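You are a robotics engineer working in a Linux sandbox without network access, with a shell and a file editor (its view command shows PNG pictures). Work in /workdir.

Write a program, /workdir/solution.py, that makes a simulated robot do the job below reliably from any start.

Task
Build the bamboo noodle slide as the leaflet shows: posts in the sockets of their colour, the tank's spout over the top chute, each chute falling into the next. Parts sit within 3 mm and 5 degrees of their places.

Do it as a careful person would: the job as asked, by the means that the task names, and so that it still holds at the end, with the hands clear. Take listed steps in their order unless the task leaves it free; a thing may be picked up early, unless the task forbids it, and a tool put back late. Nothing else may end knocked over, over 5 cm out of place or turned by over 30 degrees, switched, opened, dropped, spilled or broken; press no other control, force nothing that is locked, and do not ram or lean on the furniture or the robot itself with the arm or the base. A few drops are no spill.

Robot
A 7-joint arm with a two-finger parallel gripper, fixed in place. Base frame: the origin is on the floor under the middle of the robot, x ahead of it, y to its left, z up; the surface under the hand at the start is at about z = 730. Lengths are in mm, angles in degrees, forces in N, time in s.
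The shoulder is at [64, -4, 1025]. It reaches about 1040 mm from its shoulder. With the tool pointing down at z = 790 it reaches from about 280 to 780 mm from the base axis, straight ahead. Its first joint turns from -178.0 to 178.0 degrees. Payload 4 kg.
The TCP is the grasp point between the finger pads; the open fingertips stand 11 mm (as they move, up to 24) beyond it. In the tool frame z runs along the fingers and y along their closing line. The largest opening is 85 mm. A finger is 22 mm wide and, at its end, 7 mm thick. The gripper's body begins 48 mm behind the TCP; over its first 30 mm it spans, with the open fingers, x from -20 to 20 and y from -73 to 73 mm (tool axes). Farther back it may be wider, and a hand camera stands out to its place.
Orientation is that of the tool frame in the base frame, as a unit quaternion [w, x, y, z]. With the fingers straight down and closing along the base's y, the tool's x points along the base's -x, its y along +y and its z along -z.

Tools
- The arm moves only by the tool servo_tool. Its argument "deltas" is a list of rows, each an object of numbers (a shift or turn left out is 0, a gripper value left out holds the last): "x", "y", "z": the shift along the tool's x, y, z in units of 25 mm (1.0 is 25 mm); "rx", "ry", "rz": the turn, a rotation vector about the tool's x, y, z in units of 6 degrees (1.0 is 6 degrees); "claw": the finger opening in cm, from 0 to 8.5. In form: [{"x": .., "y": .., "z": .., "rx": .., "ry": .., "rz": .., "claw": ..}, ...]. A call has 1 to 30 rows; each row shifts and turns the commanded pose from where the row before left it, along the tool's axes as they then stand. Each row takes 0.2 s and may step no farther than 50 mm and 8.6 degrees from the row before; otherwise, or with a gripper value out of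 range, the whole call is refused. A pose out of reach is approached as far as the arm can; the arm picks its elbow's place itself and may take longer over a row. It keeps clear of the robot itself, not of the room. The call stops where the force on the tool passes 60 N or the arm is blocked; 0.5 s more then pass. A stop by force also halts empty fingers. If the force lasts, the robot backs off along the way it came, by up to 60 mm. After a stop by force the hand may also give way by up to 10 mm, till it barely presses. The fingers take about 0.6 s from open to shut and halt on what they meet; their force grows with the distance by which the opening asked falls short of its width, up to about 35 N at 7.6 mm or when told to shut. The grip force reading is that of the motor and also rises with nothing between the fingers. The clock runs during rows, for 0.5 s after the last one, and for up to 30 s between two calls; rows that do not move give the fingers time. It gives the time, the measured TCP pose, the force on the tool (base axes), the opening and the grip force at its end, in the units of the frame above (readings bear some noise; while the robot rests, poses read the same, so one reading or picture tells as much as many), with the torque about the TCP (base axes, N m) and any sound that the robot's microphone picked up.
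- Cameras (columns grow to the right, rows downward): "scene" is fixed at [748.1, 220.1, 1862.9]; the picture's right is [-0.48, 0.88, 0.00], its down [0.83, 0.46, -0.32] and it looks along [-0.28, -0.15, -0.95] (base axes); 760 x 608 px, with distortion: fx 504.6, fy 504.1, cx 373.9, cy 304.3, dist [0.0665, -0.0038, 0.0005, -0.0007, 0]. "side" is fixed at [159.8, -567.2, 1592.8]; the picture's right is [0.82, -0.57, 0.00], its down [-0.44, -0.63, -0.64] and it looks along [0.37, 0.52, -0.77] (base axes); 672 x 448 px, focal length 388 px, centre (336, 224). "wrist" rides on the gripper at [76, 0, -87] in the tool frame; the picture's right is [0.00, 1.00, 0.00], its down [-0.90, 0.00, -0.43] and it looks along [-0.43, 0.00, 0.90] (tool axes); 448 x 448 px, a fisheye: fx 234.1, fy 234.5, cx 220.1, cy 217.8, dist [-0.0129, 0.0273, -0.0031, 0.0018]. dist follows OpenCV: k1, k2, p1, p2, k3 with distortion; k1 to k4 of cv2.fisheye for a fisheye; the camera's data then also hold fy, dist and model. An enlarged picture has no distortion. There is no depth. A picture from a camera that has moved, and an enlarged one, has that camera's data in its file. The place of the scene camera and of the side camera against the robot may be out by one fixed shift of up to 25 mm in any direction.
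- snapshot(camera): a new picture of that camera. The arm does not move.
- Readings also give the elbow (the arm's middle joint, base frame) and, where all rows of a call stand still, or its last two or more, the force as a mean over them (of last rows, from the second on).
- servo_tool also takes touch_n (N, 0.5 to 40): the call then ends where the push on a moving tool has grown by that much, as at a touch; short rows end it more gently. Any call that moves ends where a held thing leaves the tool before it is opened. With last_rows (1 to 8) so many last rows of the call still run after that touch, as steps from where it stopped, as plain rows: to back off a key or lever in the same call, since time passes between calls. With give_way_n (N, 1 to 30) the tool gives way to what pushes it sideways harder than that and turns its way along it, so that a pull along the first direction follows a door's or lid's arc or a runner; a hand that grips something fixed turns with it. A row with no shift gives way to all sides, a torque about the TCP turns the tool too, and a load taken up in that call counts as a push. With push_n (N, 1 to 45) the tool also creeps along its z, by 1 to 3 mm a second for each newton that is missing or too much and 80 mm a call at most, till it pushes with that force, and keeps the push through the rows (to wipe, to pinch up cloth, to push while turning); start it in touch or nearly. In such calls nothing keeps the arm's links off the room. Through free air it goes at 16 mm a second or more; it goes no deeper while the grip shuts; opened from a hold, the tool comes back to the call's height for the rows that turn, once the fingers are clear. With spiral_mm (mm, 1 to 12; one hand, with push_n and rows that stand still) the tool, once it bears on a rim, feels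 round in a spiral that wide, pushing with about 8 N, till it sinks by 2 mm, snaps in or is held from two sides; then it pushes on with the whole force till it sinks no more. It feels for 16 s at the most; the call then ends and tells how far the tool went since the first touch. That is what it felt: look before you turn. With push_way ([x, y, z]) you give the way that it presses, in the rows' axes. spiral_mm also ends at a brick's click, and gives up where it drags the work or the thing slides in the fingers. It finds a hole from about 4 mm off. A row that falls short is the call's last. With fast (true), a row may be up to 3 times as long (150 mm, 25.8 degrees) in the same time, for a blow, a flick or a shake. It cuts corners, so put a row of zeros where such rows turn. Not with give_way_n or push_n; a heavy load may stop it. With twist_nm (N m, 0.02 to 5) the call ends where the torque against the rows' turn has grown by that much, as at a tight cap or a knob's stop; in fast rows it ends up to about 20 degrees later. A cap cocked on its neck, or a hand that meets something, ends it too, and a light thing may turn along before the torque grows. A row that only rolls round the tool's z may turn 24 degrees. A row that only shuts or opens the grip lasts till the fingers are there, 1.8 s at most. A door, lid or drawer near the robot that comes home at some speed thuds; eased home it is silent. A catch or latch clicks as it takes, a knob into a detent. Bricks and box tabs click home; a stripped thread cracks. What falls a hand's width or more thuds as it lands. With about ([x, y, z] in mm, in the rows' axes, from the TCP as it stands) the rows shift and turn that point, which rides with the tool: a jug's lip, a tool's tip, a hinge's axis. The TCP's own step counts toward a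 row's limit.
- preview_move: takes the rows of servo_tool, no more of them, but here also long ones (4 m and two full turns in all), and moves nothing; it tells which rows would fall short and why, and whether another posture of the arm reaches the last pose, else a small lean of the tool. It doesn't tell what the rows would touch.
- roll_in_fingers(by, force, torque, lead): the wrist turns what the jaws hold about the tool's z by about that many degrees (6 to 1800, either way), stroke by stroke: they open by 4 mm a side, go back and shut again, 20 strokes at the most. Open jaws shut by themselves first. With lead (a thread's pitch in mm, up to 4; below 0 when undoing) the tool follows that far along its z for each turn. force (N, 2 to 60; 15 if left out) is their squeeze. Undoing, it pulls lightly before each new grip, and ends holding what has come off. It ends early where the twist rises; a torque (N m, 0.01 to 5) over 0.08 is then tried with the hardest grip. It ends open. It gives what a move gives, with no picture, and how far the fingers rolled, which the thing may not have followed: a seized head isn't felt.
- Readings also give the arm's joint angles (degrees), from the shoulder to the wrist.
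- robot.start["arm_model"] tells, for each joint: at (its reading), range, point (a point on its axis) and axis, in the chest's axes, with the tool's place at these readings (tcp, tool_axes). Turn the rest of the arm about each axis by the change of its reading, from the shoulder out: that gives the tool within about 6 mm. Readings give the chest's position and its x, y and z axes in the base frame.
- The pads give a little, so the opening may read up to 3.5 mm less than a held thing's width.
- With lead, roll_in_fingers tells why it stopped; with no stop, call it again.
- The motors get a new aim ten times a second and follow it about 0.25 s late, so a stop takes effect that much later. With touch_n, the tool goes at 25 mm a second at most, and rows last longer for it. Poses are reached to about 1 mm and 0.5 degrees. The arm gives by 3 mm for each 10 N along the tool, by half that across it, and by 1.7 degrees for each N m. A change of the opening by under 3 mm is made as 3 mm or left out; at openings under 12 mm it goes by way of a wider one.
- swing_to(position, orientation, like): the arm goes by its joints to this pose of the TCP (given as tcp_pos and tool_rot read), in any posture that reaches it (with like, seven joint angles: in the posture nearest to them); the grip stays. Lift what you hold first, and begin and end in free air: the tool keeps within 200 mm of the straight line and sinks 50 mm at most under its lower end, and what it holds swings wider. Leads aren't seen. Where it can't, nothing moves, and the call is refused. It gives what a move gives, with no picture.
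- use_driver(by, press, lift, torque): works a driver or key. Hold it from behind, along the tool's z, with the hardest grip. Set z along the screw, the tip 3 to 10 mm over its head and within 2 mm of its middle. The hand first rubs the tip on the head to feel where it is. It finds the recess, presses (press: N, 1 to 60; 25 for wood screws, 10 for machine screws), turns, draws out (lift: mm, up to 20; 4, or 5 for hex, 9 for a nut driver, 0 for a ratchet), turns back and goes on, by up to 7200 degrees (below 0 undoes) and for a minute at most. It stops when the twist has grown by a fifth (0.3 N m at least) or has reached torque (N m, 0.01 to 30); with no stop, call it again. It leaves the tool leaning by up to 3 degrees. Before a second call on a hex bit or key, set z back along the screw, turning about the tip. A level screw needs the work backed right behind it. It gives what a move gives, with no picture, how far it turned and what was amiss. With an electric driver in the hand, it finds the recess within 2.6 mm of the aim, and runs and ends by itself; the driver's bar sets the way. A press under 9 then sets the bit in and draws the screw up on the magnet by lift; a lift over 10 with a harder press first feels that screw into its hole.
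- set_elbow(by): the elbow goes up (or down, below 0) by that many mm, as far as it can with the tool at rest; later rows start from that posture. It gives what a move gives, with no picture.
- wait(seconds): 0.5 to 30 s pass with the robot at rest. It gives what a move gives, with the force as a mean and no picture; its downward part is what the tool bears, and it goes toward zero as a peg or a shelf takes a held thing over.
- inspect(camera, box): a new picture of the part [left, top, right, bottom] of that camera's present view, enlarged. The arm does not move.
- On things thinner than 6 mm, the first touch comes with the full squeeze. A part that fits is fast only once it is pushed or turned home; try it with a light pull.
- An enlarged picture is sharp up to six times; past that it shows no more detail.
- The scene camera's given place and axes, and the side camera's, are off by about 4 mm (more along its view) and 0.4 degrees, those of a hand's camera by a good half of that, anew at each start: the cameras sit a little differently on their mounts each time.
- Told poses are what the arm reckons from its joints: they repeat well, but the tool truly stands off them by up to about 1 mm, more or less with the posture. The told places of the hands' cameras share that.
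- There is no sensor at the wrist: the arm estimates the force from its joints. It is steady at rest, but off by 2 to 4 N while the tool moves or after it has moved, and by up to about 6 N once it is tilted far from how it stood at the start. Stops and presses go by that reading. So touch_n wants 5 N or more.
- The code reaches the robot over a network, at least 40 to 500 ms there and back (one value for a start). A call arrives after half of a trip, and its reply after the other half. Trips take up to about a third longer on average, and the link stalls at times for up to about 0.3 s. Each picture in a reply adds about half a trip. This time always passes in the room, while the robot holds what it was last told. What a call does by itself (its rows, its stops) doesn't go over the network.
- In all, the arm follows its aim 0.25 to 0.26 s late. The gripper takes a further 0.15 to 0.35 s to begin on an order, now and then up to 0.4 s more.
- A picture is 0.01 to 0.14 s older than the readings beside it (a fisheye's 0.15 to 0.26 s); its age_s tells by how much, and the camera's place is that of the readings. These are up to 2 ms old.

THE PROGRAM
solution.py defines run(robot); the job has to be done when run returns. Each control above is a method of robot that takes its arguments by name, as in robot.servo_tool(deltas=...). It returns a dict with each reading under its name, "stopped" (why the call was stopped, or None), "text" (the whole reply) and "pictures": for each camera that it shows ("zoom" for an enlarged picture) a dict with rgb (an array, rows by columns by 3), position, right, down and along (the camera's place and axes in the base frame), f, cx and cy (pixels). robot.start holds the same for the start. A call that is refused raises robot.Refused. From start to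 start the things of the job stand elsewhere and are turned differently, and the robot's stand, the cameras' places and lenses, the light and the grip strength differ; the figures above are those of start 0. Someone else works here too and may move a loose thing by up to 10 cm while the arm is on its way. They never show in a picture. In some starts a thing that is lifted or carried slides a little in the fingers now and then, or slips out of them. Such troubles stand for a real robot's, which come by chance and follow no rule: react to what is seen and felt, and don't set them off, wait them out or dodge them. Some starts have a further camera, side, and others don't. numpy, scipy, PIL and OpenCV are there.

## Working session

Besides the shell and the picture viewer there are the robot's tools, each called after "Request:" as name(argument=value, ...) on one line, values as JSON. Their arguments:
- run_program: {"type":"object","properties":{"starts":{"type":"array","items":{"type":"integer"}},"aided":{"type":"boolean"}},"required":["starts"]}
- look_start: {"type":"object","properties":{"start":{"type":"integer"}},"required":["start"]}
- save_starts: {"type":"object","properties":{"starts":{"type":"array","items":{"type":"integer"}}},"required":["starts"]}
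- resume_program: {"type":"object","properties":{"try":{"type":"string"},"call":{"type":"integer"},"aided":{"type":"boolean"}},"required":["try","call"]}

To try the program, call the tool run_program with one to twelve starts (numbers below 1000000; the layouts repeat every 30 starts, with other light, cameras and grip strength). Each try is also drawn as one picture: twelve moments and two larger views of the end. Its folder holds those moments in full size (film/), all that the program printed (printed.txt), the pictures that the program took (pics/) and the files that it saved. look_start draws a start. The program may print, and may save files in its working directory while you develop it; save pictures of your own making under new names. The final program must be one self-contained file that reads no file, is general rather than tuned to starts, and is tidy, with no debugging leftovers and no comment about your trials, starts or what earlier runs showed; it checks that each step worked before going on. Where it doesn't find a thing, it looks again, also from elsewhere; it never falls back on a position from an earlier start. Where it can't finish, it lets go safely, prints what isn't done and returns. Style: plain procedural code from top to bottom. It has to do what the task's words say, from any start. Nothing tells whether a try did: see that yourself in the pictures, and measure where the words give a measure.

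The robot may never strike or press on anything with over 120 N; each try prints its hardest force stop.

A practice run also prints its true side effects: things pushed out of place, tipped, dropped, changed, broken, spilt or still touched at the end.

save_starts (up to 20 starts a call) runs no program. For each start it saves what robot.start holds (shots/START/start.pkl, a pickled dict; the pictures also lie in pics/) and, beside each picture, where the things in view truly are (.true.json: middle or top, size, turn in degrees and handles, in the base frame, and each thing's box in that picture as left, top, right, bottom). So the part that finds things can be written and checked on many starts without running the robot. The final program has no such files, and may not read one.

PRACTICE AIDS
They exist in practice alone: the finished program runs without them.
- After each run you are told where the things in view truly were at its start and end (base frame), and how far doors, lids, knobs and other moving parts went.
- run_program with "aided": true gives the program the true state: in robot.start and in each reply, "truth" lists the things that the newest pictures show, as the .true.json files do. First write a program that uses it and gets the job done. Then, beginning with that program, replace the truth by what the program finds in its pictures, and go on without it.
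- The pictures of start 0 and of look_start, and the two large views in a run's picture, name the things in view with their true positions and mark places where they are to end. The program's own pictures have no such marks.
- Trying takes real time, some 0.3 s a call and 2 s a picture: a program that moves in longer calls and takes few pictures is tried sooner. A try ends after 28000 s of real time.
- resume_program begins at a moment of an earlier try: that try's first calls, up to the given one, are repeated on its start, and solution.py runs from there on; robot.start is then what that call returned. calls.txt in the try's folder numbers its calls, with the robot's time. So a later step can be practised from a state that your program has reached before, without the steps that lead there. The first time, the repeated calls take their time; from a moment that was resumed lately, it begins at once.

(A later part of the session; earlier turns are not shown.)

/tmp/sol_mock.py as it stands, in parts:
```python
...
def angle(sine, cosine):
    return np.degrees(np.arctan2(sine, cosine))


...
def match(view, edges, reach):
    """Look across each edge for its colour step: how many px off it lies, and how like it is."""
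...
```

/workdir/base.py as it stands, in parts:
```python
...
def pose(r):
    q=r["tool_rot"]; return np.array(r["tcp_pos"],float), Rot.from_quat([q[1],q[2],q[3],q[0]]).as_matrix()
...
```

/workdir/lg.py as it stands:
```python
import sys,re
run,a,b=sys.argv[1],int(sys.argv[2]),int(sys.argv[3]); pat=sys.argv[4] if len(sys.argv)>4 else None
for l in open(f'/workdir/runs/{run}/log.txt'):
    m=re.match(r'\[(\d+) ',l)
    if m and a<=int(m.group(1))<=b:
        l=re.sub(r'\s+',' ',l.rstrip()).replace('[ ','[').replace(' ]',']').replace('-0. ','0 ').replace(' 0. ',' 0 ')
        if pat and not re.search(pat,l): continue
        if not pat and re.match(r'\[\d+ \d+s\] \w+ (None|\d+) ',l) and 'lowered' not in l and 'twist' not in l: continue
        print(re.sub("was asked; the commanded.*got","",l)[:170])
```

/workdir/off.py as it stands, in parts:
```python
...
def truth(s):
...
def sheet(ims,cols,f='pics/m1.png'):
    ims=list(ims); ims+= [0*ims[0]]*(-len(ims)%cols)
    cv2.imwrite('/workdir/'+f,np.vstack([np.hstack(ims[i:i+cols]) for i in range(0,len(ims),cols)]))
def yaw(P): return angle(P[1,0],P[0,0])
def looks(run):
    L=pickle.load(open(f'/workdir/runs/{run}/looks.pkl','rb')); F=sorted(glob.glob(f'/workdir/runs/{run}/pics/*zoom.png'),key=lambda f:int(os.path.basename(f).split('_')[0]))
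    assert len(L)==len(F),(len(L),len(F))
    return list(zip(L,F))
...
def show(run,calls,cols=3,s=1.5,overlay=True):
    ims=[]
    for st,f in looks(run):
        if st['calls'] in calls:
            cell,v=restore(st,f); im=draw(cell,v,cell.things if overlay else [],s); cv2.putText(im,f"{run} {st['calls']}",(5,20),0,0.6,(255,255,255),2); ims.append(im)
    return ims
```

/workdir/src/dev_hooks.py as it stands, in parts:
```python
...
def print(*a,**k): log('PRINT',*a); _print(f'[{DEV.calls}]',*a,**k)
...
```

```bash
cd /workdir; cat > t_sv.py <<'E'
from off import *
import re,ast
for run in ['016_start0','016_start3','016_start7']+['017_start%d'%k for k in range(8)]:
    s=int(run.split('start')[1]); T=[p for p in truth(s) if p.kind=='sieve'][0]
    rows=[]
    for l in open(f'runs/{run}/trace.txt'):
        m=re.match(r'(\d+) (\w+) (\[.*?\]) (\[.*?\]) (\S+) (\S+) (\[.*?\])',l)
        if m: rows.append((int(m[1]),np.array(ast.literal_eval(m[3])),np.array(ast.literal_eval(m[4])),float(m[5]),float(m[6]),ast.literal_eval(m[7])))
    L=looks(run)
    for a,b in zip(rows,rows[1:]):
        if 22<a[3]<27 and b[3]<15 and 775<a[1][2]<788 and norm(a[1][:2]-T.pose[:2,3])<90:
            st=[x for x,f in L if x['calls']<a[0]][-1]; P=[P for k,P,n in st['things'] if k=='sieve'][0]
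            d=a[1][:2]-P[:2,3]; dt=a[1][:2]-T.pose[:2,3]
            print(run,b[0],'r est',round(norm(d),1),'r true',round(norm(dt),1),'az',round((angle(d[1],d[0])-yaw(T.pose))%360),'z',a[1][2],'->',b[1][2],'dF',(b[2]-a[2]).round(1),'gap',b[3],b[4])
E
python t_sv.py
```

```text
016_start0 237 r est 47.5 r true 46.4 az 168 z 782.7 -> 782.6 dF [0.  0.1 0.1] gap 9.2 35.3
016_start3 65 r est 47.2 r true 45.6 az 262 z 783.0 -> 783.2 dF [ 0.  -0.1  0. ] gap 10.9 21.7
016_start3 96 r est 46.1 r true 45.1 az 262 z 781.2 -> 782.4 dF [ 1.  -0.1  1.2] gap 10.4 21.8
016_start3 132 r est 54.8 r true 57.4 az 113 z 776.2 -> 777.6 dF [-0.4 -1.1  3.2] gap 11.2 21.9
016_start3 164 r est 50.5 r true 55.3 az 126 z 779.1 -> 779.6 dF [0.1 0.7 0.7] gap 11.5 22.1
016_start3 200 r est 46.8 r true 42.2 az 262 z 783.5 -> 783.6 dF [0. 0. 0.] gap 9.2 21.9
016_start7 64 r est 45.6 r true 46.0 az 241 z 782.2 -> 782.4 dF [0.1 0.  0.2] gap 11.3 40.4
016_start7 95 r est 46.0 r true 45.5 az 240 z 781.2 -> 782.1 dF [-0.5  0.2 -0.1] gap 11.3 40.5
016_start7 131 r est 54.6 r true 54.8 az 104 z 776.2 -> 776.5 dF [0.4 0.  0. ] gap 0.0 32.5
016_start7 212 r est 47.6 r true 38.8 az 61 z 783.4 -> 783.7 dF [-0.1  0.3  0.9] gap 0.0 33.0
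017_start0 166 r est 46.0 r true 47.1 az 335 z 781.8 -> 782.3 dF [ 1.7 -0.4 -0.2] gap 10.8 34.8
017_start1 257 r est 46.3 r true 45.9 az 350 z 781.8 -> 782.4 dF [-0.2 -0.6  1.2] gap 9.5 27.3
017_start1 260 r est 46.4 r true 46.0 az 350 z 781.4 -> 782.3 dF [-0.4 -0.6  3.5] gap 9.5 26.8
017_start1 263 r est 46.6 r true 46.2 az 351 z 780.6 -> 779.6 dF [ 0.6  1.  -2.3] gap 0.0 22.1
017_start1 308 r est 48.1 r true 27.6 az 185 z 781.6 -> 782.4 dF [0.8 0.1 1.1] gap 11.0 26.9
017_start2 170 r est 47.5 r true 45.8 az 346 z 782.0 -> 781.9 dF [0.1 0.1 0.1] gap 8.4 30.7
017_start2 173 r est 47.7 r true 45.9 az 345 z 780.8 -> 781.3 dF [-0.7 -0.3  2.7] gap 8.4 31.1
017_start2 176 r est 48.2 r true 46.5 az 346 z 780.2 -> 778.0 dF [ 0.4  1.4 -2.6] gap 0.0 23.6
017_start2 221 r est 46.4 r true 55.5 az 163 z 782.0 -> 782.0 dF [0.  0.1 0. ] gap 8.8 30.8
017_start2 224 r est 46.6 r true 55.7 az 164 z 780.1 -> 781.1 dF [-0.1  1.2  3.1] gap 8.4 30.1
017_start2 227 r est 47.0 r true 56.1 az 164 z 779.9 -> 778.6 dF [ 0.2 -1.1 -2.4] gap 0.0 23.8
017_start2 302 r est 46.7 r true 37.3 az 163 z 781.7 -> 781.9 dF [0.1 0.1 0.1] gap 8.4 31.2
017_start2 305 r est 46.4 r true 36.9 az 164 z 779.9 -> 780.7 dF [0.2 0.9 2.3] gap 8.4 31.2
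017_start2 308 r est 47.6 r true 38.1 az 163 z 779.5 -> 778.1 dF [ 0.6 -1.3 -2.4] gap 0.0 24.3
017_start2 353 r est 46.7 r true 20.1 az 165 z 781.9 -> 782.2 dF [ 0.1  0.6 -0.1] gap 10.4 30.4
017_start3 219 r est 46.6 r true 47.4 az 97 z 781.7 -> 782.4 dF [-1.2 -0.1  0.2] gap 10.9 21.9
017_start4 165 r est 45.1 r true 48.8 az 339 z 782.3 -> 782.4 dF [-0.1 -0.2  0.1] gap 10.1 25.8
017_start5 166 r est 46.5 r true 48.4 az 185 z 782.0 -> 782.5 dF [0.3 1.  0.1] gap 10.8 28.5
017_start6 168 r est 46.2 r true 46.7 az 308 z 782.3 -> 782.4 dF [0.  0.1 0. ] gap 10.4 40.4
017_start7 205 r est 46.5 r true 46.3 az 241 z 782.0 -> 782.1 dF [0.2 0.6 0.5] gap 11.3 40.9
```

```bash
cd /workdir; python - <<'E'
from off import *
print([st['calls'] for st,f in looks('017_start5') if 595<st['calls']<665])
sheet(show('017_start5',(604,609,612,616,619,621,630),s=1.0)+show('017_start1',(926,),s=1.0)+show('017_start1',(929,),s=1.0)+show('017_start7',(677,731,1114),s=1.0),4)
E
python lg.py 017_start5 604 665 'flag|misfit' | cut -c1-130; awk '$1>=605 && $1<=630' runs/017_start5/trace.txt | grep -v inspect| cut -c1-150
```

```text
[597, 604, 609, 612, 616, 619, 621, 630, 636, 639, 642, 645, 648, 651, 654, 657, 660, 663]
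[604 1115s] fits flag 0.62 n43 d [0.22 -0.42 0.93 0.91 0.2 0.02] at [754.57 -234.72 771.24]
[609 1128s] fits flag 0.45 n47 d [2.66 -3.18 -3.11 -0.02 -0.03 0.02] at [545.22 209.67 1053.54]
[612 1135s] fits flag 0.47 n45 d [-4.53 5.65 -5.42 -11.66 -9.57 0.05] at [552. 204.03 1050.61]
[616 1146s] fits flag 0.24 n45 d [-0.17 0.06 0.98 -0.11 -0.92 0.02] at [622.54 292.23 1078.34]
[621 1154s] fits flag 0.43 n47 d [-0.15 0.08 0.15 -0.04 -0.65 0.01] at [619.98 291.9 809.09]
[630 1173s] fits flag 0.10 n55 d [0.81 -0.23 0.25 0.28 0.25 -0.3] at [567.65 238.78 746.27]
[630 1173s] PRINT Looking again, since the flag isn't where it was put.
[663 1223s] fits flag 0.06 n213 d [-0.26 2.21 -0.46 -1.64 -0.34 0.49] at [568.01 238.66 746.27]
[663 1223s] misfit 0.44 [-0.54 -1.43 0.03 -0.44 0.33 -0.]
[663 1223s] misfit 0.43 [-0.93 -0.92 -0.53 0.71 1.82 -0.01]
[663 1223s] misfit 0.49 [-0.01 1.68 -0.56 1.07 0.76 -0.]
[663 1223s] misfit 0.51 [-0.01 0.68 -1.98 0.62 0.17 -0.21]
[663 1223s] misfit 0.32 [-0.89 0.7 -0.45 0.75 0.11 -0.06]
[663 1223s] misfit 0.43 [0.87 0.84 -0.74 -0.11 -0.31 0.13]
[663 1223s] misfit 0.36 [-0.97 0.33 -0.02 0.08 -0.28 0.]
[663 1223s] flag None 0.85 [485.14 281.93 736.6] 102 -0.0
[663 1223s] ==== STEP 16 flag real 1314
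[663 1223s] PRINT Looking again, since the flag can't be brought to its place.
605 servo_tool [742.8, -187.8, 1105.0] [-0.5, -0.1, -0.4] 12.0 27.6 [-1.3, 53.0, 2.1, 21.9, 31.5, 93.5, -68.6] 
607 servo_tool [528.8, 229.4, 1107.9] [-0.8, -1.2, -0.5] 12.0 27.2 [39.6, 34.2, -24.7, 74.2, 61.8, 99.5, 62.4] 
608 wait [529.0, 229.1, 1107.7] [-0.7, -1.2, -0.6] 12.0 27.6 [39.6, 34.2, -24.6, 74.1, 61.8, 99.5, 62.3] 
610 swing_to [526.9, 234.8, 1107.9] [1.1, -1.8, 0.4] 12.0 27.8 [53.5, 32.7, -1.1, 73.8, 52.0, 92.3, 67.8] 
611 wait [527.0, 234.7, 1107.7] [1.1, -1.8, 0.4] 12.0 27.5 [53.5, 32.7, -1.1, 73.8, 52.0, 92.3, 67.8] 
613 servo_tool [526.6, 234.9, 1142.9] [-0.7, -0.7, -3.6] 12.0 28.0 [53.5, 31.5, -1.1, 69.3, 52.2, 95.9, 72.4] 
614 swing_to [598.6, 294.3, 1143.1] [0.7, -0.3, -1.0] 12.0 27.8 [40.7, 21.5, -2.2, 74.4, 33.7, 60.4, 120.9] 
615 wait [598.2, 294.7, 1142.8] [0.9, -0.3, -1.0] 12.0 27.5 [40.8, 21.5, -2.2, 74.5, 33.7, 60.4, 120.8] 
617 servo_tool [596.5, 294.5, 874.0] [0.0, -1.0, -0.1] 12.0 27.9 [51.7, 38.8, 14.3, 101.1, 54.8, 23.5, 83.9] 
618 wait [596.6, 294.5, 874.7] [0.5, -0.7, 0.0] 12.0 28.1 [51.7, 38.7, 14.3, 101.1, 54.7, 23.5, 84.0] 
620 wait [596.6, 294.5, 874.6] [0.5, -0.8, 0.0] 12.0 28.0 [51.7, 38.7, 14.3, 101.1, 54.7, 23.5, 84.0] 
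622 servo_tool [545.8, 240.2, 874.4] [1.6, 1.3, -0.4] 12.0 27.6 [60.3, 33.6, 26.9, 116.1, 66.3, 13.4, 70.5] 
623 servo_tool [546.0, 240.6, 856.3] [1.1, -1.2, 0.0] 12.0 27.8 [64.1, 37.2, 32.5, 116.9, 70.0, 8.7, 64.4] 
624 wait [546.3, 240.4, 856.6] [1.1, -1.2, 0.0] 12.0 27.8 [64.0, 37.2, 32.5, 116.9, 70.0, 8.7, 64.5] 
625 servo_tool [544.7, 240.9, 812.0] [0.4, 1.2, 1.0] 11.7 27.8 [73.9, 49.4, 49.1, 118.1, 68.9, -7.0, 58.3] 
626 wait [544.7, 240.6, 811.9] [-0.2, 1.7, 0.7] 11.7 27.6 [73.8, 49.4, 49.0, 118.2, 69.0, -7.0, 58.3] 
627 servo_tool [545.0, 240.6, 812.1] [1.7, 0.9, -0.5] 24.3 0.0 [73.7, 49.3, 48.9, 118.1, 69.1, -6.9, 58.3] 
628 servo_tool [508.5, 243.4, 859.6] [0.0, -0.9, -0.5] 24.3 0.1 [69.9, 35.1, 34.6, 121.1, 69.9, 9.7, 61.7] 
629 wait [508.4, 243.9, 859.4] [0.3, -0.8, -0.3] 24.3 0.0 [69.9, 35.1, 34.6, 121.1, 69.9, 9.7, 61.7] 
```

View /workdir/pics/m1.png

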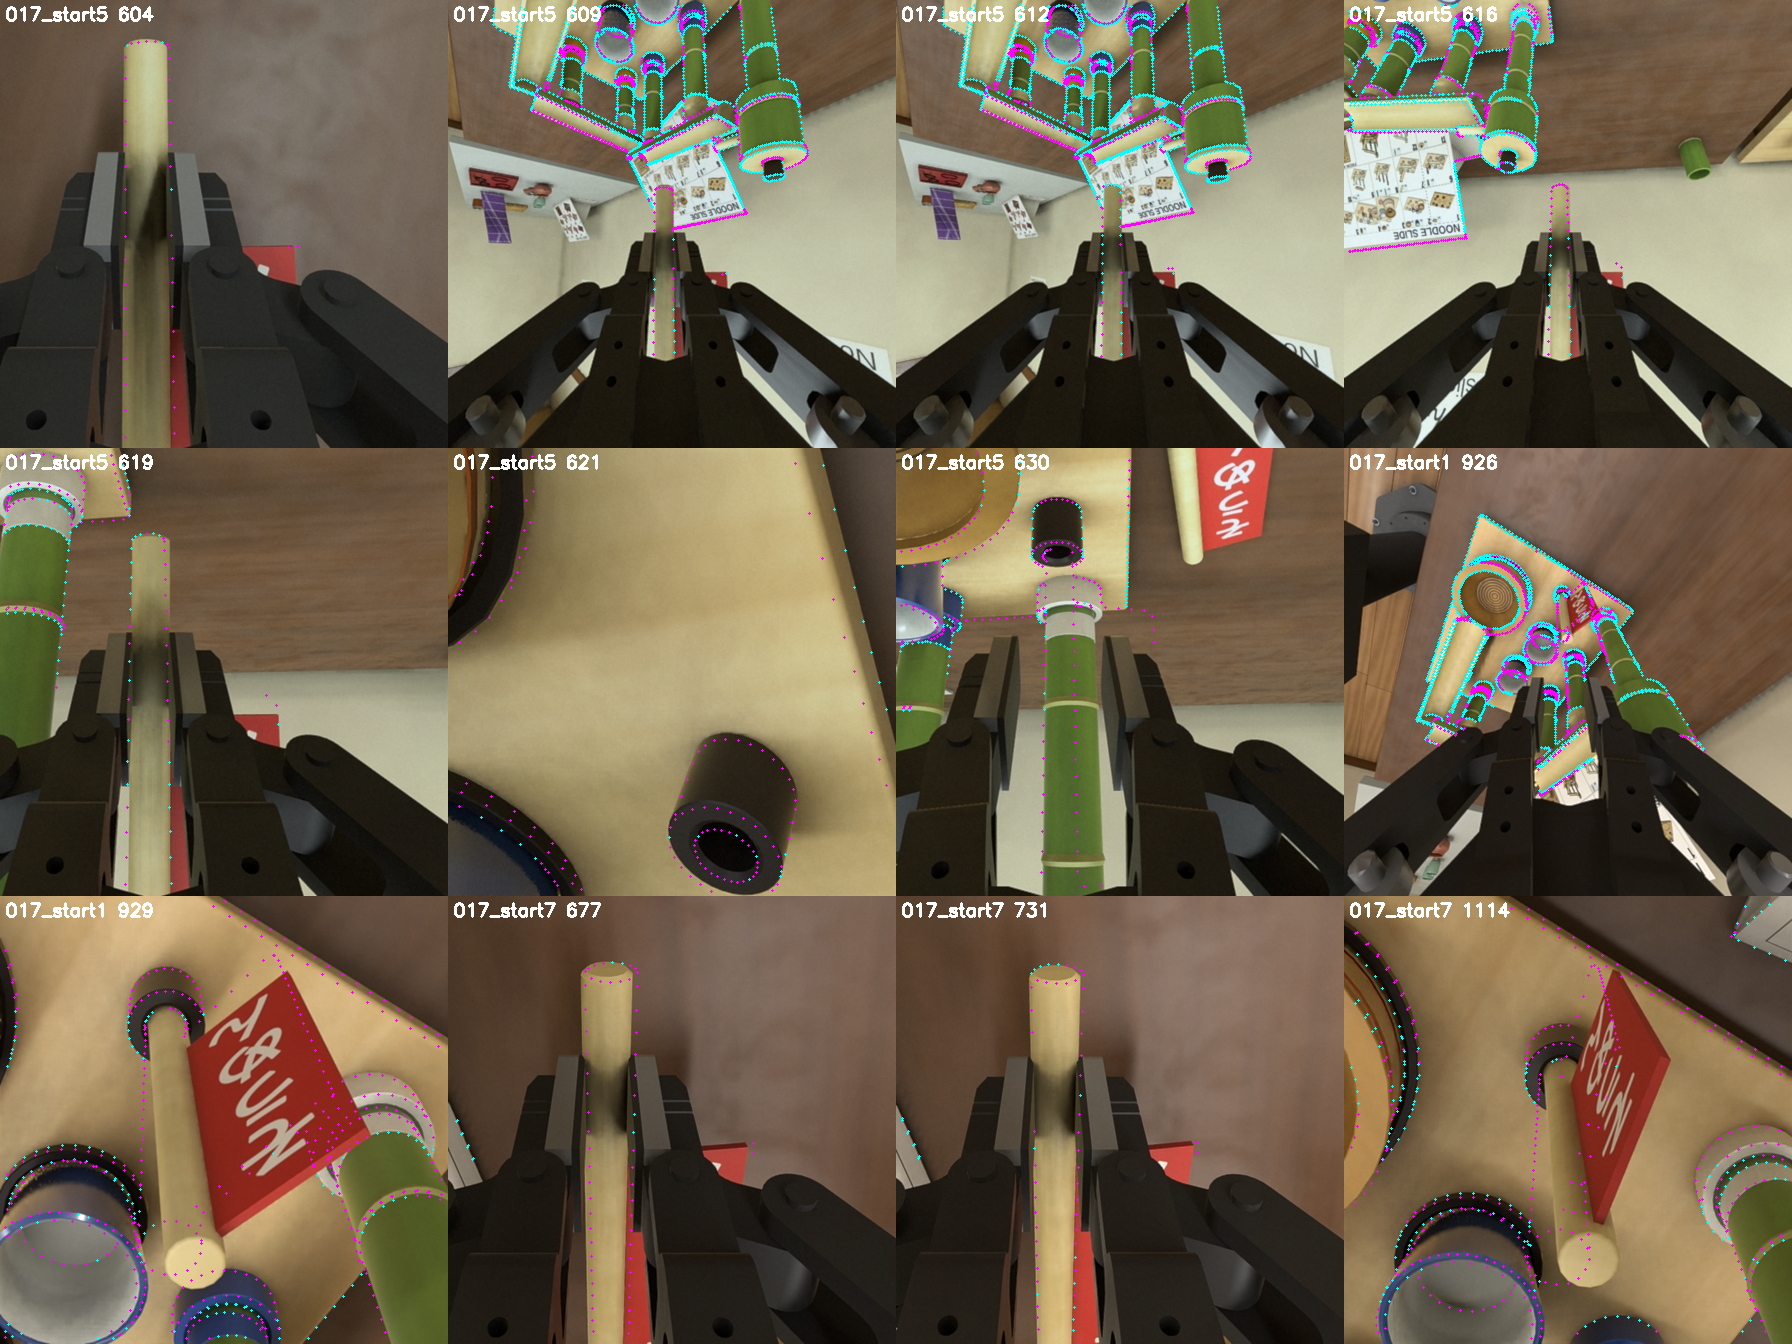

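```bash
cd /workdir; ls; wc -l src/*; cat mk.sh; cat src/a_head.py src/b_models.py
```

```text
ba.py
ba2.py
base.py
lg.py
m2.py
m3.py
m4.py
m5.py
m6.py
m7.py
meas.py
mk.sh
mock.py
mont.py
off.py
pics
runs
shots
solution.py
src
src_014
start0
sub.py
t_crop.py
t_f2.py
t_fallen.py
t_fit.py
t_flag.py
t_held.py
t_kin.py
t_leaf.py
t_leaf2.py
t_mask.py
t_mos.py
t_plan.py
t_search.py
t_sv.py
t_w.py
   64 src/a_head.py
  208 src/b_models.py
  109 src/c_arm.py
  160 src/d_vision.py
   30 src/dev_exp.py
   82 src/dev_hooks.py
   21 src/dev_survey.py
  123 src/e_search.py
  252 src/f_plan.py
  235 src/g_look.py
  224 src/h_task.py
 1508 total
#!/bin/bash
cd /workdir
python - "$@" <<'P'
import glob,sys
s=''.join(open(f).read() for f in sorted(glob.glob('src/[a-z]_*.py')))
s=s.rstrip('\n')+'\n'
for f in sys.argv[1:]: s+=open(f'src/dev_{f}.py').read()
open('solution.py','w').write(s)
compile(s,'solution.py','exec')
P
"""Build the bamboo noodle slide.

Every part has a coloured surface model. The models are fitted to edges in the hand camera's
pictures, on the table, in the fingers and in place; they also serve to plan clear grasps and paths.
Lengths are in mm, angles in degrees, and poses are 4 x 4 matrices in the base frame.
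"""
from functools import lru_cache
from itertools import product
from types import SimpleNamespace

import cv2
import numpy as np
from numpy.linalg import inv, norm
from scipy.spatial import ConvexHull, cKDTree
from scipy.spatial.transform import Rotation

TABLE = 730.0


# ---------------------------------------------------------------- poses

def shift(x=0.0, y=0.0, z=0.0):
    pose = np.eye(4)
    pose[:3, 3] = x, y, z
    return pose


def turn(axis, degrees):
    i, j = {"x": (1, 2), "y": (2, 0), "z": (0, 1)}[axis]
    cos, sin = np.cos(np.radians(degrees)), np.sin(np.radians(degrees))
    pose = np.eye(4)
    pose[i, i], pose[i, j], pose[j, i], pose[j, j] = cos, -sin, sin, cos
    return pose


def from_vector(vector):
    """The pose of a shift and a rotation vector."""
    pose = shift(*vector[:3])
    pose[:3, :3] = cv2.Rodrigues(np.radians(np.asarray(vector[3:], float)))[0]
    return pose


def to_vector(pose):
    return np.r_[pose[:3, 3], Rotation.from_matrix(pose[:3, :3]).as_rotvec(degrees=True)]


def apply(pose, points):
    return points @ pose[:3, :3].T + pose[:3, 3]


def apart(first, second):
    """The distance and the angle between two poses."""
    vector = to_vector(inv(first) @ second)
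    return norm(vector[:3]), norm(vector[3:])


def unit(vectors):
    return vectors / (norm(vectors, axis=-1, keepdims=True) + 1e-9)


def angle(sine, cosine):
    return np.degrees(np.arctan2(sine, cosine))


# ---------------------------------------------------------------- models of the parts and the hand

COLOURS = {
    "table": (110, 80, 68), "wood": (238, 198, 132), "pale": (245, 220, 155), "green": (112, 142, 58),
    "red": (205, 70, 58), "yellow": (235, 178, 48), "blue": (72, 95, 170), "white": (232, 222, 202),
    "black": (52, 44, 42), "orange": (220, 155, 80), "lining": (190, 165, 105), "china": (190, 180, 165),
    "wicker": (150, 100, 35), "staves": (205, 155, 95),
}
# The posts by their colour: the height of the shoulder under the peg, and the sockets on the board.
POSTS = {"red": (45, [(102, -80), (2, -80)]), "yellow": (95, [(125, 75), (125, -25)]),
         "blue": (145, [(-35, 98), (65, 98)]), "white": (200, [(-127, 98)])}
CUP_RINGS, TUB_RING, FLAG_SOCKET = [(-45, 25), (40, 12)], (-79, -75), (-130, 15)
BOARD_TOP, PEG = 20, 12
CHUTE_RIM = shift(z=45.6) @ turn("y", 6)


def lathe(profile, pose=np.eye(4), sectors=28, arc=360):
    """Faces turned from (radius, height, colour up to the next point), listed up the outside."""
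    around = np.radians(np.linspace(0, arc, sectors + 1))
    rings = [apply(pose, np.c_[r * np.cos(around), r * np.sin(around), np.full(sectors + 1, z)])
             for r, z, *_ in profile]
    return [(np.array([low[k], low[k + 1], high[k + 1], high[k]]), point[2])
            for point, low, high in zip(profile, rings, rings[1:]) for k in range(sectors)]


def block(low, high, colour, pose=np.eye(4)):
    corners = apply(pose, np.array([[x, y, z] for x in (low[0], high[0]) for y in (low[1], high[1])
                                    for z in (low[2], high[2])], float))
    sides = [0, 1, 3, 2], [4, 6, 7, 5], [0, 4, 5, 1], [2, 3, 7, 6], [0, 2, 6, 4], [1, 5, 7, 3]
    return [(corners[side], colour) for side in sides]


def rod(radius, length, colour, pose):
    return lathe([(0, 0, colour), (radius, 0, colour), (radius, length, colour), (0, length)], pose, 16)


def board_faces():
    faces = block((-164.1, -134, 0), (164.1, 134, BOARD_TOP), "wood")
    for colour, (_, sockets) in POSTS.items():
        wall = [(20.4, 0, colour), (20.4, 17.2, colour), (16.9, 17.2, colour), (15.4, 15.7, colour), (15.4, 0)]
        for socket in sockets:
            faces += lathe(wall, shift(*socket, BOARD_TOP))
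    for ring, radius in zip([*CUP_RINGS, TUB_RING], (25.7, 25.7, 52.6)):
        bead = [(radius + out, z, "black") for out, z in ((2.3, 0), (2.3, 3.3), (1, 4.7), (-1, 4.7), (-2.3, 3.3), (-2.3, 0))]
        faces += lathe(bead, shift(*ring, BOARD_TOP), 36)
    return faces + lathe([(11.8, 0, "black"), (11.8, 23.5, "black"), (6.7, 23.5, "black"), (6.7, 0)], shift(*FLAG_SOCKET, BOARD_TOP))


def post_faces(colour):
    shoulder = POSTS[colour][0]
    profile = [(0, 0, "green"), (15, 0, "green"), (15, 21, colour), (15, 35, "green")]
    for node in range(75, shoulder - 10, 75):
        profile += [(15, node - 1.2, "pale"), (16, node, "pale"), (15, node + 1.2, "green")]
    return lathe(profile + [(15, shoulder, "green"), (10, shoulder, "pale"), (10, shoulder + PEG - 1.2, "pale"),
                            (8.8, shoulder + PEG, "pale"), (0, shoulder + PEG)])


def chute_faces():
    """The open end lies toward +x, and the feet stand on z = 0."""
    along = CHUTE_RIM @ turn("y", 90) @ turn("z", -90)
    pipe = [(19.5, -100, "pale"), (23.2, -100, "green"), (23.2, 0, "green"), (23.2, 100, "pale"), (19.5, 100, "lining"),
            (19.5, 0, "lining"), (19.5, -100)]
    end_wall = [(0, -99.5, "pale"), (19.5, -99.5, "pale"), (19.5, -95, "lining"), (0, -95)]
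    faces = lathe(pipe, along, 14, 180) + lathe(end_wall, along, 14, 180)
    for low, high in ((-100, 19.5), (100, 23.2)), ((-100, -23.2), (100, -19.5)), ((-99.5, -19.5), (-95, 19.5)):
        faces += block((*low, -0.1), (*high, 0), "pale", CHUTE_RIM)[-1:]
    for x, height in (-50, 32), (50, 22):
        faces += lathe([(0, 0, "lining"), (17, 0, "lining"), (17, height)], shift(x), 20)
    return faces


def faces_of(kind):
    """The faces of a kind of thing, upright, with the middle of its underside at the origin."""
    if kind in POSTS:
        return post_faces(kind)
    if kind == "board":
        return board_faces()
    if kind == "chute":
        return chute_faces()
    if kind == "cup":
        return lathe([(0, 0, "blue"), (21.3, 0, "blue"), (27.8, 48, "blue"), (25, 48, "china"), (20, 5, "china"), (0, 5)])
    if kind == "tub":
        return lathe([(0, 0, "staves"), (49.7, 0, "staves"), (49.7, 41.5, "wood"), (45.3, 41.5, "staves"),
                      (45.3, 5, "staves"), (0, 5)], sectors=36)
    if kind == "sieve":
        return lathe([(0, 0, "orange"), (30, 0, "orange"), (44, 28, "orange"), (52, 28, "orange"), (52, 32, "orange"),
                      (42, 32, "wicker"), (28, 2.5, "wicker"), (0, 2.5)], sectors=36)
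    if kind == "tank":
        return lathe([(0, 0, "green"), (27, 0, "green"), (27, 14.3, "pale"), (27.7, 15.5, "pale"), (27, 16.7, "green"),
                      (27, 60, "green"), (23, 60, "lining"), (23, 20, "lining"), (0, 20)]
                     ) + rod(5, 36, "pale", shift(25, 0, 27) @ turn("y", 93))
    if kind == "lid":
        return lathe([(0, 0, "wood"), (22.4, 0, "wood"), (22.4, 7, "wood"), (27.9, 7, "wood"), (27.9, 12, "wood"),
                      (8.6, 12, "black"), (8.6, 28, "black"), (0, 28)])
    if kind == "flag":
        return rod(6, 160, "pale", np.eye(4)) + block((5, -1, 54), (40.3, 1, 155), "red")
    sheet = block((0, -210, 0), (1, 210, 312), "white", turn("y", 28.5))
    return sheet + block((2, -210, 0), (185, 210, 1), "china")  # the leaflet, leaning back over its foot


def features(rgb):
    """Brightness and two hues on a log scale, so that steps in them don't depend on the light."""
    mix = np.array([[0.2, 0.2, 0.2], [1, -1, 0], [0.4, 0.4, -0.8]], np.float32)
    return np.log(np.asarray(rgb, np.float32) + 12) @ mix.T


def surface(faces):
    quads = np.array([quad for quad, _ in faces])
    normals = unit(np.cross(quads[:, 2] - quads[:, 0], quads[:, 3] - quads[:, 1]))
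    return SimpleNamespace(quads=quads, normals=normals, colours=np.array([COLOURS[name] for _, name in faces], float))


@lru_cache(None)
def model(kind):
    """A surface with points along its edges, for the pictures, and points all over it, for clearance."""
    shape = surface(faces_of(kind))
    edges, cloud = {}, []
    for face, quad in enumerate(shape.quads):
        for ends in zip(quad.round(3), np.roll(quad, -1, 0).round(3)):
            edges.setdefault(tuple(sorted(map(tuple, ends))), []).append(face)
        a, b, c, d = quad
        across = np.linspace(0, 1, 2 + int(max(norm(b - a), norm(c - d)) / 9))[:, None, None]
        up = np.linspace(0, 1, 2 + int(norm(d - a) / 9))[:, None]
        cloud.append(((a + across * (b - a)) * (1 - up) + (d + across * (c - d)) * up).reshape(-1, 3))
    samples = []
    for ends, (first, *others) in edges.items():
        start, run = np.array(ends[0]), np.subtract(ends[1], ends[0])
        second = others[0] if others else first
        crisp = (not others or shape.normals[first] @ shape.normals[second] < 0.85
                 or (shape.colours[first] != shape.colours[second]).any())
        count = int(np.ceil(norm(run) / 6))
        samples += [(start + run * (k + 0.5) / count, unit(run), (first, second), crisp) for k in range(count)]
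    shape.points, shape.tangents, shape.sides, shape.crisp = map(np.array, zip(*samples))
    cloud = np.vstack(cloud)
    shape.cloud = cloud[np.unique((cloud / 3).round(), axis=0, return_index=True)[1]]
    shape.tree = cKDTree(shape.cloud)
    shape.low, shape.high = cloud.min(0), cloud.max(0)
    shape.middle, shape.radius = (shape.low + shape.high) / 2, norm(shape.high - shape.low) / 2
    return shape


def fingertip(gap):
    """How far the fingertips stand beyond the TCP."""
    return np.sqrt(57.5 ** 2 - (gap / 2 - 5.5) ** 2) - 33


def finger_faces(gap, tool):
    """The fingers and their links, as far as they hide things from the hand camera."""
    side, tip = gap / 2, fingertip(gap)
    faces = block((-20, -40, -95), (20, 40, -55), "black", tool)
    for half in tool, tool @ turn("z", 180):
        inner = half @ shift(0, 12.7, -78) @ turn("x", -angle(side - 5.5, tip + 33))
        outer = half @ shift(0, side + 22, tip - 53) @ turn("x", 45 - side * 0.85)
        faces += block((-11, side + 0.8, tip - 38), (11, side + 9, tip), "black", half)
        faces += block((-8, side + 7, tip - 45), (8, side + 16, tip - 4), "black", half)
        faces += block((-19.5, -6, 0), (19.5, 9, 63), "black", inner) + block((-14, -8, -70), (14, 8, 8), "black", outer)
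    return faces


def hand_boxes(gap):
    """The low and high corners of boxes round the hand, in the tool frame."""
    side, tip = gap / 2, fingertip(gap)
    finger = [((-11, side, tip - 38), (11, side + 7.5, tip)), ((-11, side + 7, tip - 38), (11, side + 13, tip - 6)),
              ((-14, side, tip - 45), (14, side + 20, tip - 30)), ((-19.5, side, tip - 62), (19.5, side + 31, tip - 42))]
    finger += [((x0, -y1, z0), (x1, -y0, z1)) for (x0, y0, z0), (x1, y1, z1) in finger]
    links = 63 + gap / 8.5
    return np.array(finger + [
        ((-19.5, -links, -95), (19.5, links, -48)), ((-32, -43, -110), (32, 43, -78)),
        ((-40, -28, -310), (40, 28, -95)), ((-28, -40, -310), (28, 40, -95)), ((-55, -18, -122), (-30, 18, -85)),
        ((30, -17, -125), (102, 17, -76)), ((30, -46, -170), (82, 46, -138))])


# ---------------------------------------------------------------- the leaflet

def leaflet_steps():
    """The parts in the leaflet's order: kind, pose on the board, and the numbers of the steps they rest on."""
    listed = []

    def add(kind, pose, on=()):
        listed.append(SimpleNamespace(kind=kind, pose=shift(z=BOARD_TOP) @ pose, on=on))
        return len(listed) - 1

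    for ring in CUP_RINGS:
        add("cup", shift(*ring))
    add("sieve", shift(*TUB_RING, 14), [add("tub", shift(*TUB_RING))])
    for colour in "red", "yellow", "blue":
        if colour == "blue":
            tank_post = add("white", shift(*POSTS["white"][1][0]))
        height, (high, low) = POSTS[colour][0], np.array(POSTS[colour][1])
        posts = [add(colour, shift(*socket)) for socket in (high, low)]
        add("chute", shift(*(high + low) / 2, height) @ turn("z", angle(*(low - high)[::-1])), posts)
    tank = shift(*POSTS["white"][1][0], POSTS["white"][0])
    add("lid", tank @ shift(z=53), [add("tank", tank, [tank_post])])
    add("flag", shift(*FLAG_SOCKET) @ turn("z", -90))
    return listed


STEPS = leaflet_steps()


def placed(cell, number):
    return next((part for part in cell.things if part.step == number), None)


def open_steps(cell):
    return [number for number in range(len(STEPS)) if not placed(cell, number)]
```

```bash
cd /workdir; cat src/c_arm.py src/d_vision.py
```

```text
# ---------------------------------------------------------------- the arm

SHOULDER = np.array([60.0, 0.0, 1024.8])
UPPER_ARM, FOREARM, HAND = 420.7, 314.3, 309.4
# Joints 1, 2 and 4 to 7; joint 3 stays at zero, with the elbow up.
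JOINT_LOW = np.array([-120, -60, 14, -150, 12, -170])
JOINT_HIGH = np.array([120, 110, 141, 150, 113, 170])
DOWN = turn("y", 180)
CAMERA = shift(76, 0, -87) @ turn("y", -25.47) @ turn("z", 90)


def tool_at(joints):
    j1, j2, j4, j5, j6, j7 = joints
    return (shift(*SHOULDER) @ turn("z", j1) @ turn("y", j2) @ shift(z=UPPER_ARM) @ turn("y", j4)
            @ shift(z=FOREARM) @ turn("z", -j5) @ turn("y", j6) @ turn("z", 180 - j7) @ shift(z=HAND))


def joints_at(tool):
    """The joint angles for a tool pose, with the arm stretched where it is out of reach."""
    wrist = tool[:3, 3] - HAND * tool[:3, 2] - SHOULDER
    bend = np.arccos(np.clip((wrist @ wrist - UPPER_ARM ** 2 - FOREARM ** 2) / (2 * UPPER_ARM * FOREARM), -1, 1))
    j1, j4 = angle(wrist[1], wrist[0]), np.degrees(bend)
    j2 = angle(norm(wrist[:2]), wrist[2]) - angle(FOREARM * np.sin(bend), UPPER_ARM + FOREARM * np.cos(bend))
    rest = (turn("z", j1) @ turn("y", j2 + j4)).T[:3, :3] @ tool[:3, :3]
    return np.array([j1, j2, j4, angle(-rest[1, 2], rest[0, 2]), angle(norm(rest[:2, 2]), rest[2, 2]),
                     angle(rest[2, 1], rest[2, 0])])


def joint_room(tool):
    """Degrees left to the nearest joint limit; below zero where the pose can't be had."""
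    joints = joints_at(tool)
    return min((joints - JOINT_LOW).min(), (JOINT_HIGH - joints).min())


def note(cell, reply):
    """Keep the readings of a reply."""
    w, x, y, z = reply["tool_rot"]
    cell.tool = shift(*reply["tcp_pos"])
    cell.tool[:3, :3] = Rotation.from_quat([x, y, z, w]).as_matrix()
    cell.gap = reply["finger_gap"]
    cell.force = np.array(reply["force"], float)
    cell.elbow_turn = reply["joint angles"][2]
    return reply


def pause(cell, seconds=0.5):
    """Let the arm come to rest, and go on from where it stands."""
    note(cell, cell.robot.wait(seconds=seconds))
    cell.aim = cell.tool


def set_gap(cell, gap):
    note(cell, cell.robot.servo_tool(deltas=[{"claw": float(np.clip(gap, 0, 85)) / 10}]))


def straight(start, end):
    """A leg of a path: the tool pose as a function of the share done."""
    vector = to_vector(inv(start) @ end)
    return lambda share: start @ from_vector(share * vector)


def by_joints(start, end):
    first, last = joints_at(start), joints_at(end)
    return lambda share: tool_at(first + share * (last - first))


def steps(leg, step):
    """Poses along a leg, at most a step apart, with half steps at the ends."""
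    shares = np.linspace(0, 1, 13)
    poses = [leg(share) for share in shares]
    spans = [apart(a, b) for a, b in zip(poses, poses[1:])]
    done = np.cumsum([0] + [max(length / step, degrees / 7.5, 1e-6) for length, degrees in spans])
    marks = np.cumsum([0.5] + [1] * int(done[-1]) + [0.5])
    return [leg(share) for share in np.interp(marks / marks[-1] * done[-1], done, shares)]


def follow(cell, poses, **options):
    """Send the tool through the poses. Tells whether it got to the last without a stop."""
    for first in range(0, len(poses), 30):
        rows = []
        for pose in poses[first:first + 30]:
            row = to_vector(inv(cell.aim) @ pose) / [25, 25, 25, 6, 6, 6]
            rows.append(dict(zip(("x", "y", "z", "rx", "ry", "rz"), row.tolist())))
            cell.aim = pose
        if note(cell, cell.robot.servo_tool(deltas=rows, **options))["stopped"]:
            cell.aim = cell.tool
            return False
    return True


def move(cell, pose, step=40, **options):
    return follow(cell, steps(straight(cell.aim, pose), step), **options)


def swing(cell, pose):
    """Go to a pose by the joints, which also brings the elbow upright. Tells whether it got there without a stop."""
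    x, y, z, w = Rotation.from_matrix(pose[:3, :3]).as_quat().tolist()
    like = np.insert(joints_at(pose), 2, 0).tolist()
    stopped = note(cell, cell.robot.swing_to(position=pose[:3, 3].tolist(), orientation=[w, x, y, z], like=like))["stopped"]
    cell.aim = cell.tool if stopped else pose
    return not stopped


def looking_down(azimuth, radius, height):
    """The tool pose that holds the camera at this place round the shoulder, looking straight down."""
    camera = shift(*SHOULDER[:2], TABLE + height) @ turn("z", azimuth) @ shift(radius) @ turn("x", 180) @ turn("z", 90)
    return camera @ inv(CAMERA)


# ---------------------------------------------------------------- fitting the models to pictures

ON_TABLE = np.array([20, 20, 0.01, 0.001, 0.001, 20])  # how freely a thing at rest may shift and turn
STEP = 1.5  # px to either side of an edge at which its colours are read


def thing(kind, pose):
    return SimpleNamespace(kind=kind, pose=pose, step=None, score=0.0, edges=0)


def middle(part):
    return apply(part.pose, model(part.kind).middle)


def as_view(picture, tool, gap):
    told = shift(*picture["position"])
    left, _, right = np.linalg.svd(np.c_[picture["right"], picture["down"], picture["along"]])
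    told[:3, :3] = left @ right
    return SimpleNamespace(image=features(cv2.GaussianBlur(picture["rgb"].astype(np.float32), (0, 0), 0.6)),
                           told=told, f=picture["f"], centre=np.array([picture["cx"], picture["cy"]]) - 0.5,
                           fingers=surface(finger_faces(gap, tool)))


def project(view, local):
    return local[..., :2] / np.maximum(local[..., 2:], 1) * view.f + view.centre


def in_picture(view, pixels, margin=0):
    return ((pixels > margin) & (pixels < np.array(view.image.shape[1::-1]) - 1 - margin)).all(-1)


def sample(image, pixels):
    return cv2.remap(image, pixels.astype(np.float32), None, cv2.INTER_LINEAR, borderMode=cv2.BORDER_REPLICATE)


def cast(view, eye, shapes, pixels):
    """What the pixels should show, given (surface, pose) pairs: depth, colour and the pair's number."""
    low, high = pixels.min(0), pixels.max(0)
    found = []
    for number, (shape, pose) in enumerate(shapes):
        local = inv(eye) @ pose
        quads, normals = apply(local, shape.quads), shape.normals @ local[:3, :3].T
        offsets, flat = (quads[:, 0] * normals).sum(1), project(view, quads)
        keep = (offsets < 0) & (quads[..., 2].min(1) > 5) & (flat.min(1) < high).all(1) & (flat.max(1) > low).all(1)
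        light = 0.7 + 0.3 * shape.normals[keep] @ pose[2, :3]
        found.append((flat[keep], normals[keep], offsets[keep], shape.colours[keep] * light[:, None],
                      np.full(keep.sum(), number)))
    flat, normals, offsets, colours, numbers = map(np.concatenate, zip(*found))
    (left, top), (right, bottom), (u, v) = flat.min(1).T, flat.max(1).T, pixels.T[..., None]
    ray, face = np.nonzero((u >= left) & (u <= right) & (v >= top) & (v <= bottom))
    corners = flat[face] - pixels[ray, None]
    after = np.roll(corners, -1, 1)
    inside = (corners[..., 0] * after[..., 1] - corners[..., 1] * after[..., 0] < 1e-6).all(1)
    ray, face = ray[inside], face[inside]
    reach = offsets[face] / (((pixels[ray] - view.centre) / view.f * normals[face, :2]).sum(1) + normals[face, 2])
    order = np.argsort(-reach)
    ray, face = ray[order], face[order]
    depth, colour, number = np.full(len(pixels), 1e4), np.tile(COLOURS["table"], (len(pixels), 1)), np.full(len(pixels), -1)
    depth[ray], colour[ray], number[ray] = reach[order], colours[face], numbers[face]
    return depth, colour, number


def outline(cell, part, view):
    """The part's edges that the view should show: points, normals in the picture and colour steps."""
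    shape, eye = model(part.kind), view.told @ cell.mount
    local = inv(eye) @ part.pose
    points, normals = apply(local, shape.points), shape.normals @ local[:3, :3].T
    facing = (normals[shape.sides] * points[:, None]).sum(2) < 0
    keep = facing.any(1) & (shape.crisp | ~facing.all(1)) & (points[:, 2] > 20) & in_picture(view, project(view, points), 4)
    if keep.sum() < 4:
        return None
    points, pixels = points[keep], project(view, points[keep])
    run = unit(project(view, points + 0.1 * shape.tangents[keep] @ local[:3, :3].T) - pixels)
    across = np.c_[run[:, 1], -run[:, 0]]
    shapes, way = [(view.fingers, np.eye(4)), (shape, part.pose)], unit(middle(part) - eye[:3, 3])
    for other in cell.things:
        offset = middle(other) - eye[:3, 3]
        if other is not part and norm(np.cross(offset, way)) < model(other.kind).radius + 1.5 * shape.radius:
            shapes.append((model(other.kind), other.pose))
    depth, colour, number = cast(view, eye, shapes, np.vstack([pixels + STEP * across, pixels - STEP * across, pixels]))
    depth, colour, number = depth.reshape(3, -1), features(colour).reshape(3, -1, 3), number.reshape(3, -1)
    change = colour[0] - colour[1]
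    keep = (depth[2] > points[:, 2] - 2) & (number != 0).all(0) & (number[:2] == 1).any(0) & (norm(change, axis=1) > 0.1)
    if keep.sum() < 4:
        return None
    return SimpleNamespace(points=apply(eye, points[keep]), pixels=pixels[keep], across=across[keep], change=change[keep])


def match(view, edges, reach):
    """Look across each edge for its colour step: how many px off it lies, and how like it is."""
    offsets = np.arange(-np.ceil(reach) - STEP - 0.5, np.ceil(reach) + STEP + 0.6, 0.5)
    colours = sample(view.image, edges.pixels[:, None] + offsets[:, None] * edges.across[:, None])
    lag = int(4 * STEP)
    change, offsets = colours[:, lag:] - colours[:, :-lag], offsets[:-lag] + STEP
    size = norm(edges.change, axis=1)[:, None]
    response = (change * edges.change[:, None]).sum(2) / size
    likeness = np.clip(response / (0.4 * size + 0.04), 0, 1) * np.clip(2.5 * response / (norm(change, axis=2) + 1e-6) - 1, 0, 1)
    before, here, after = response[:, :-2], response[:, 1:-1], response[:, 2:]
    likeness = likeness[:, 1:-1] * (here >= before) * (here > after)
    peak = offsets[1:-1] + 0.25 * np.clip((before - after) / np.minimum(before - 2 * here + after, -1e-6), -1, 1)
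    best = np.arange(len(size)), np.argmax(likeness * (1 + here / size).clip(1, 2) * np.exp(-0.5 * (peak / reach) ** 2), 1)
    return peak[best], likeness[best]


def sensitivity(view, eye, points, across, frame):
    """How many px each edge point moves across its edge for shifts and turns in the frame."""
    local = apply(inv(eye), points)
    slope = np.c_[across, -(across * local[:, :2]).sum(1) / local[:, 2]] * view.f / local[:, 2:]
    slope = slope @ eye[:3, :3].T @ frame[:3, :3]
    return np.c_[slope, np.radians(np.cross(apply(inv(frame), points), slope))]


def fit(cell, part, views, spread=ON_TABLE, frame=None, doubt=6.0, mount_spread=np.full(6, 1e-4)):
    """Move the part's model onto its edges in the views, from up to about doubt mm off.

    The spreads say how freely the part, in the frame, and the camera on its mount may shift and
    turn. The part's score becomes the share of its edges that are found where they should be.
    """
    if frame is None:
        frame = shift(*middle(part))
    stiffness, total = 1 / np.r_[spread, mount_spread] ** 2, np.zeros(12)
    for narrowing in (1, 0.6, 0.3, 0.1, 0):
        seen = []
        for view in views:
            edges, eye = outline(cell, part, view), view.told @ cell.mount
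            if edges:
                scale = view.f / norm(edges.points - eye[:3, 3], axis=1).mean()
                reach = np.hypot(1.5, 0.5 * scale) + narrowing * doubt * scale
                slopes = [sensitivity(view, eye, edges.points, edges.across, axes) for axes in (frame, eye)]
                seen.append((*match(view, edges, reach), np.c_[slopes[0], -slopes[1]], np.full(len(edges.points), reach)))
        if not seen:
            part.score = part.edges = 0
            return 0
        offsets, likeness, slopes, reach = map(np.concatenate, zip(*seen))
        change = np.zeros(12)
        for softness in (0.8, 0.6, 0.4, 0.3, 0.3, 0.3):
            weights = likeness / (1 + ((offsets - slopes @ change) / (softness * reach)) ** 2) / reach ** 2
            change = np.linalg.solve(slopes.T * weights @ slopes + np.diag(stiffness),
                                     slopes.T * weights @ offsets - stiffness * total)
        total += change
        part.pose = frame @ from_vector(change[:6]) @ inv(frame) @ part.pose
        cell.mount = cell.mount @ from_vector(change[6:])
    found = likeness * np.exp(-0.5 * ((offsets - slopes @ change) / (0.87 * reach)) ** 2)
    part.edges, part.score = len(found), found.sum() / (len(found) + 10)
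    return part.score


def fit_from(cell, part, views, starts, spread, frame):
    """Fit from each of several poses. The first is the likeliest, so another has to beat it clearly."""
    fits = []
    for part.pose in starts:
        for doubt in 8, 2:
            fit(cell, part, views, spread, frame, doubt)
        fits.append((part.score * part.edges / (part.edges + 30) - 0.1 * bool(fits), part.pose, part.score, part.edges))
        if fits[0][2] > 0.5 and max(apart(starts[0], fits[0][1])) < 3:
            break
    _, part.pose, part.score, part.edges = max(fits, key=lambda option: option[0])
    return part.score
```

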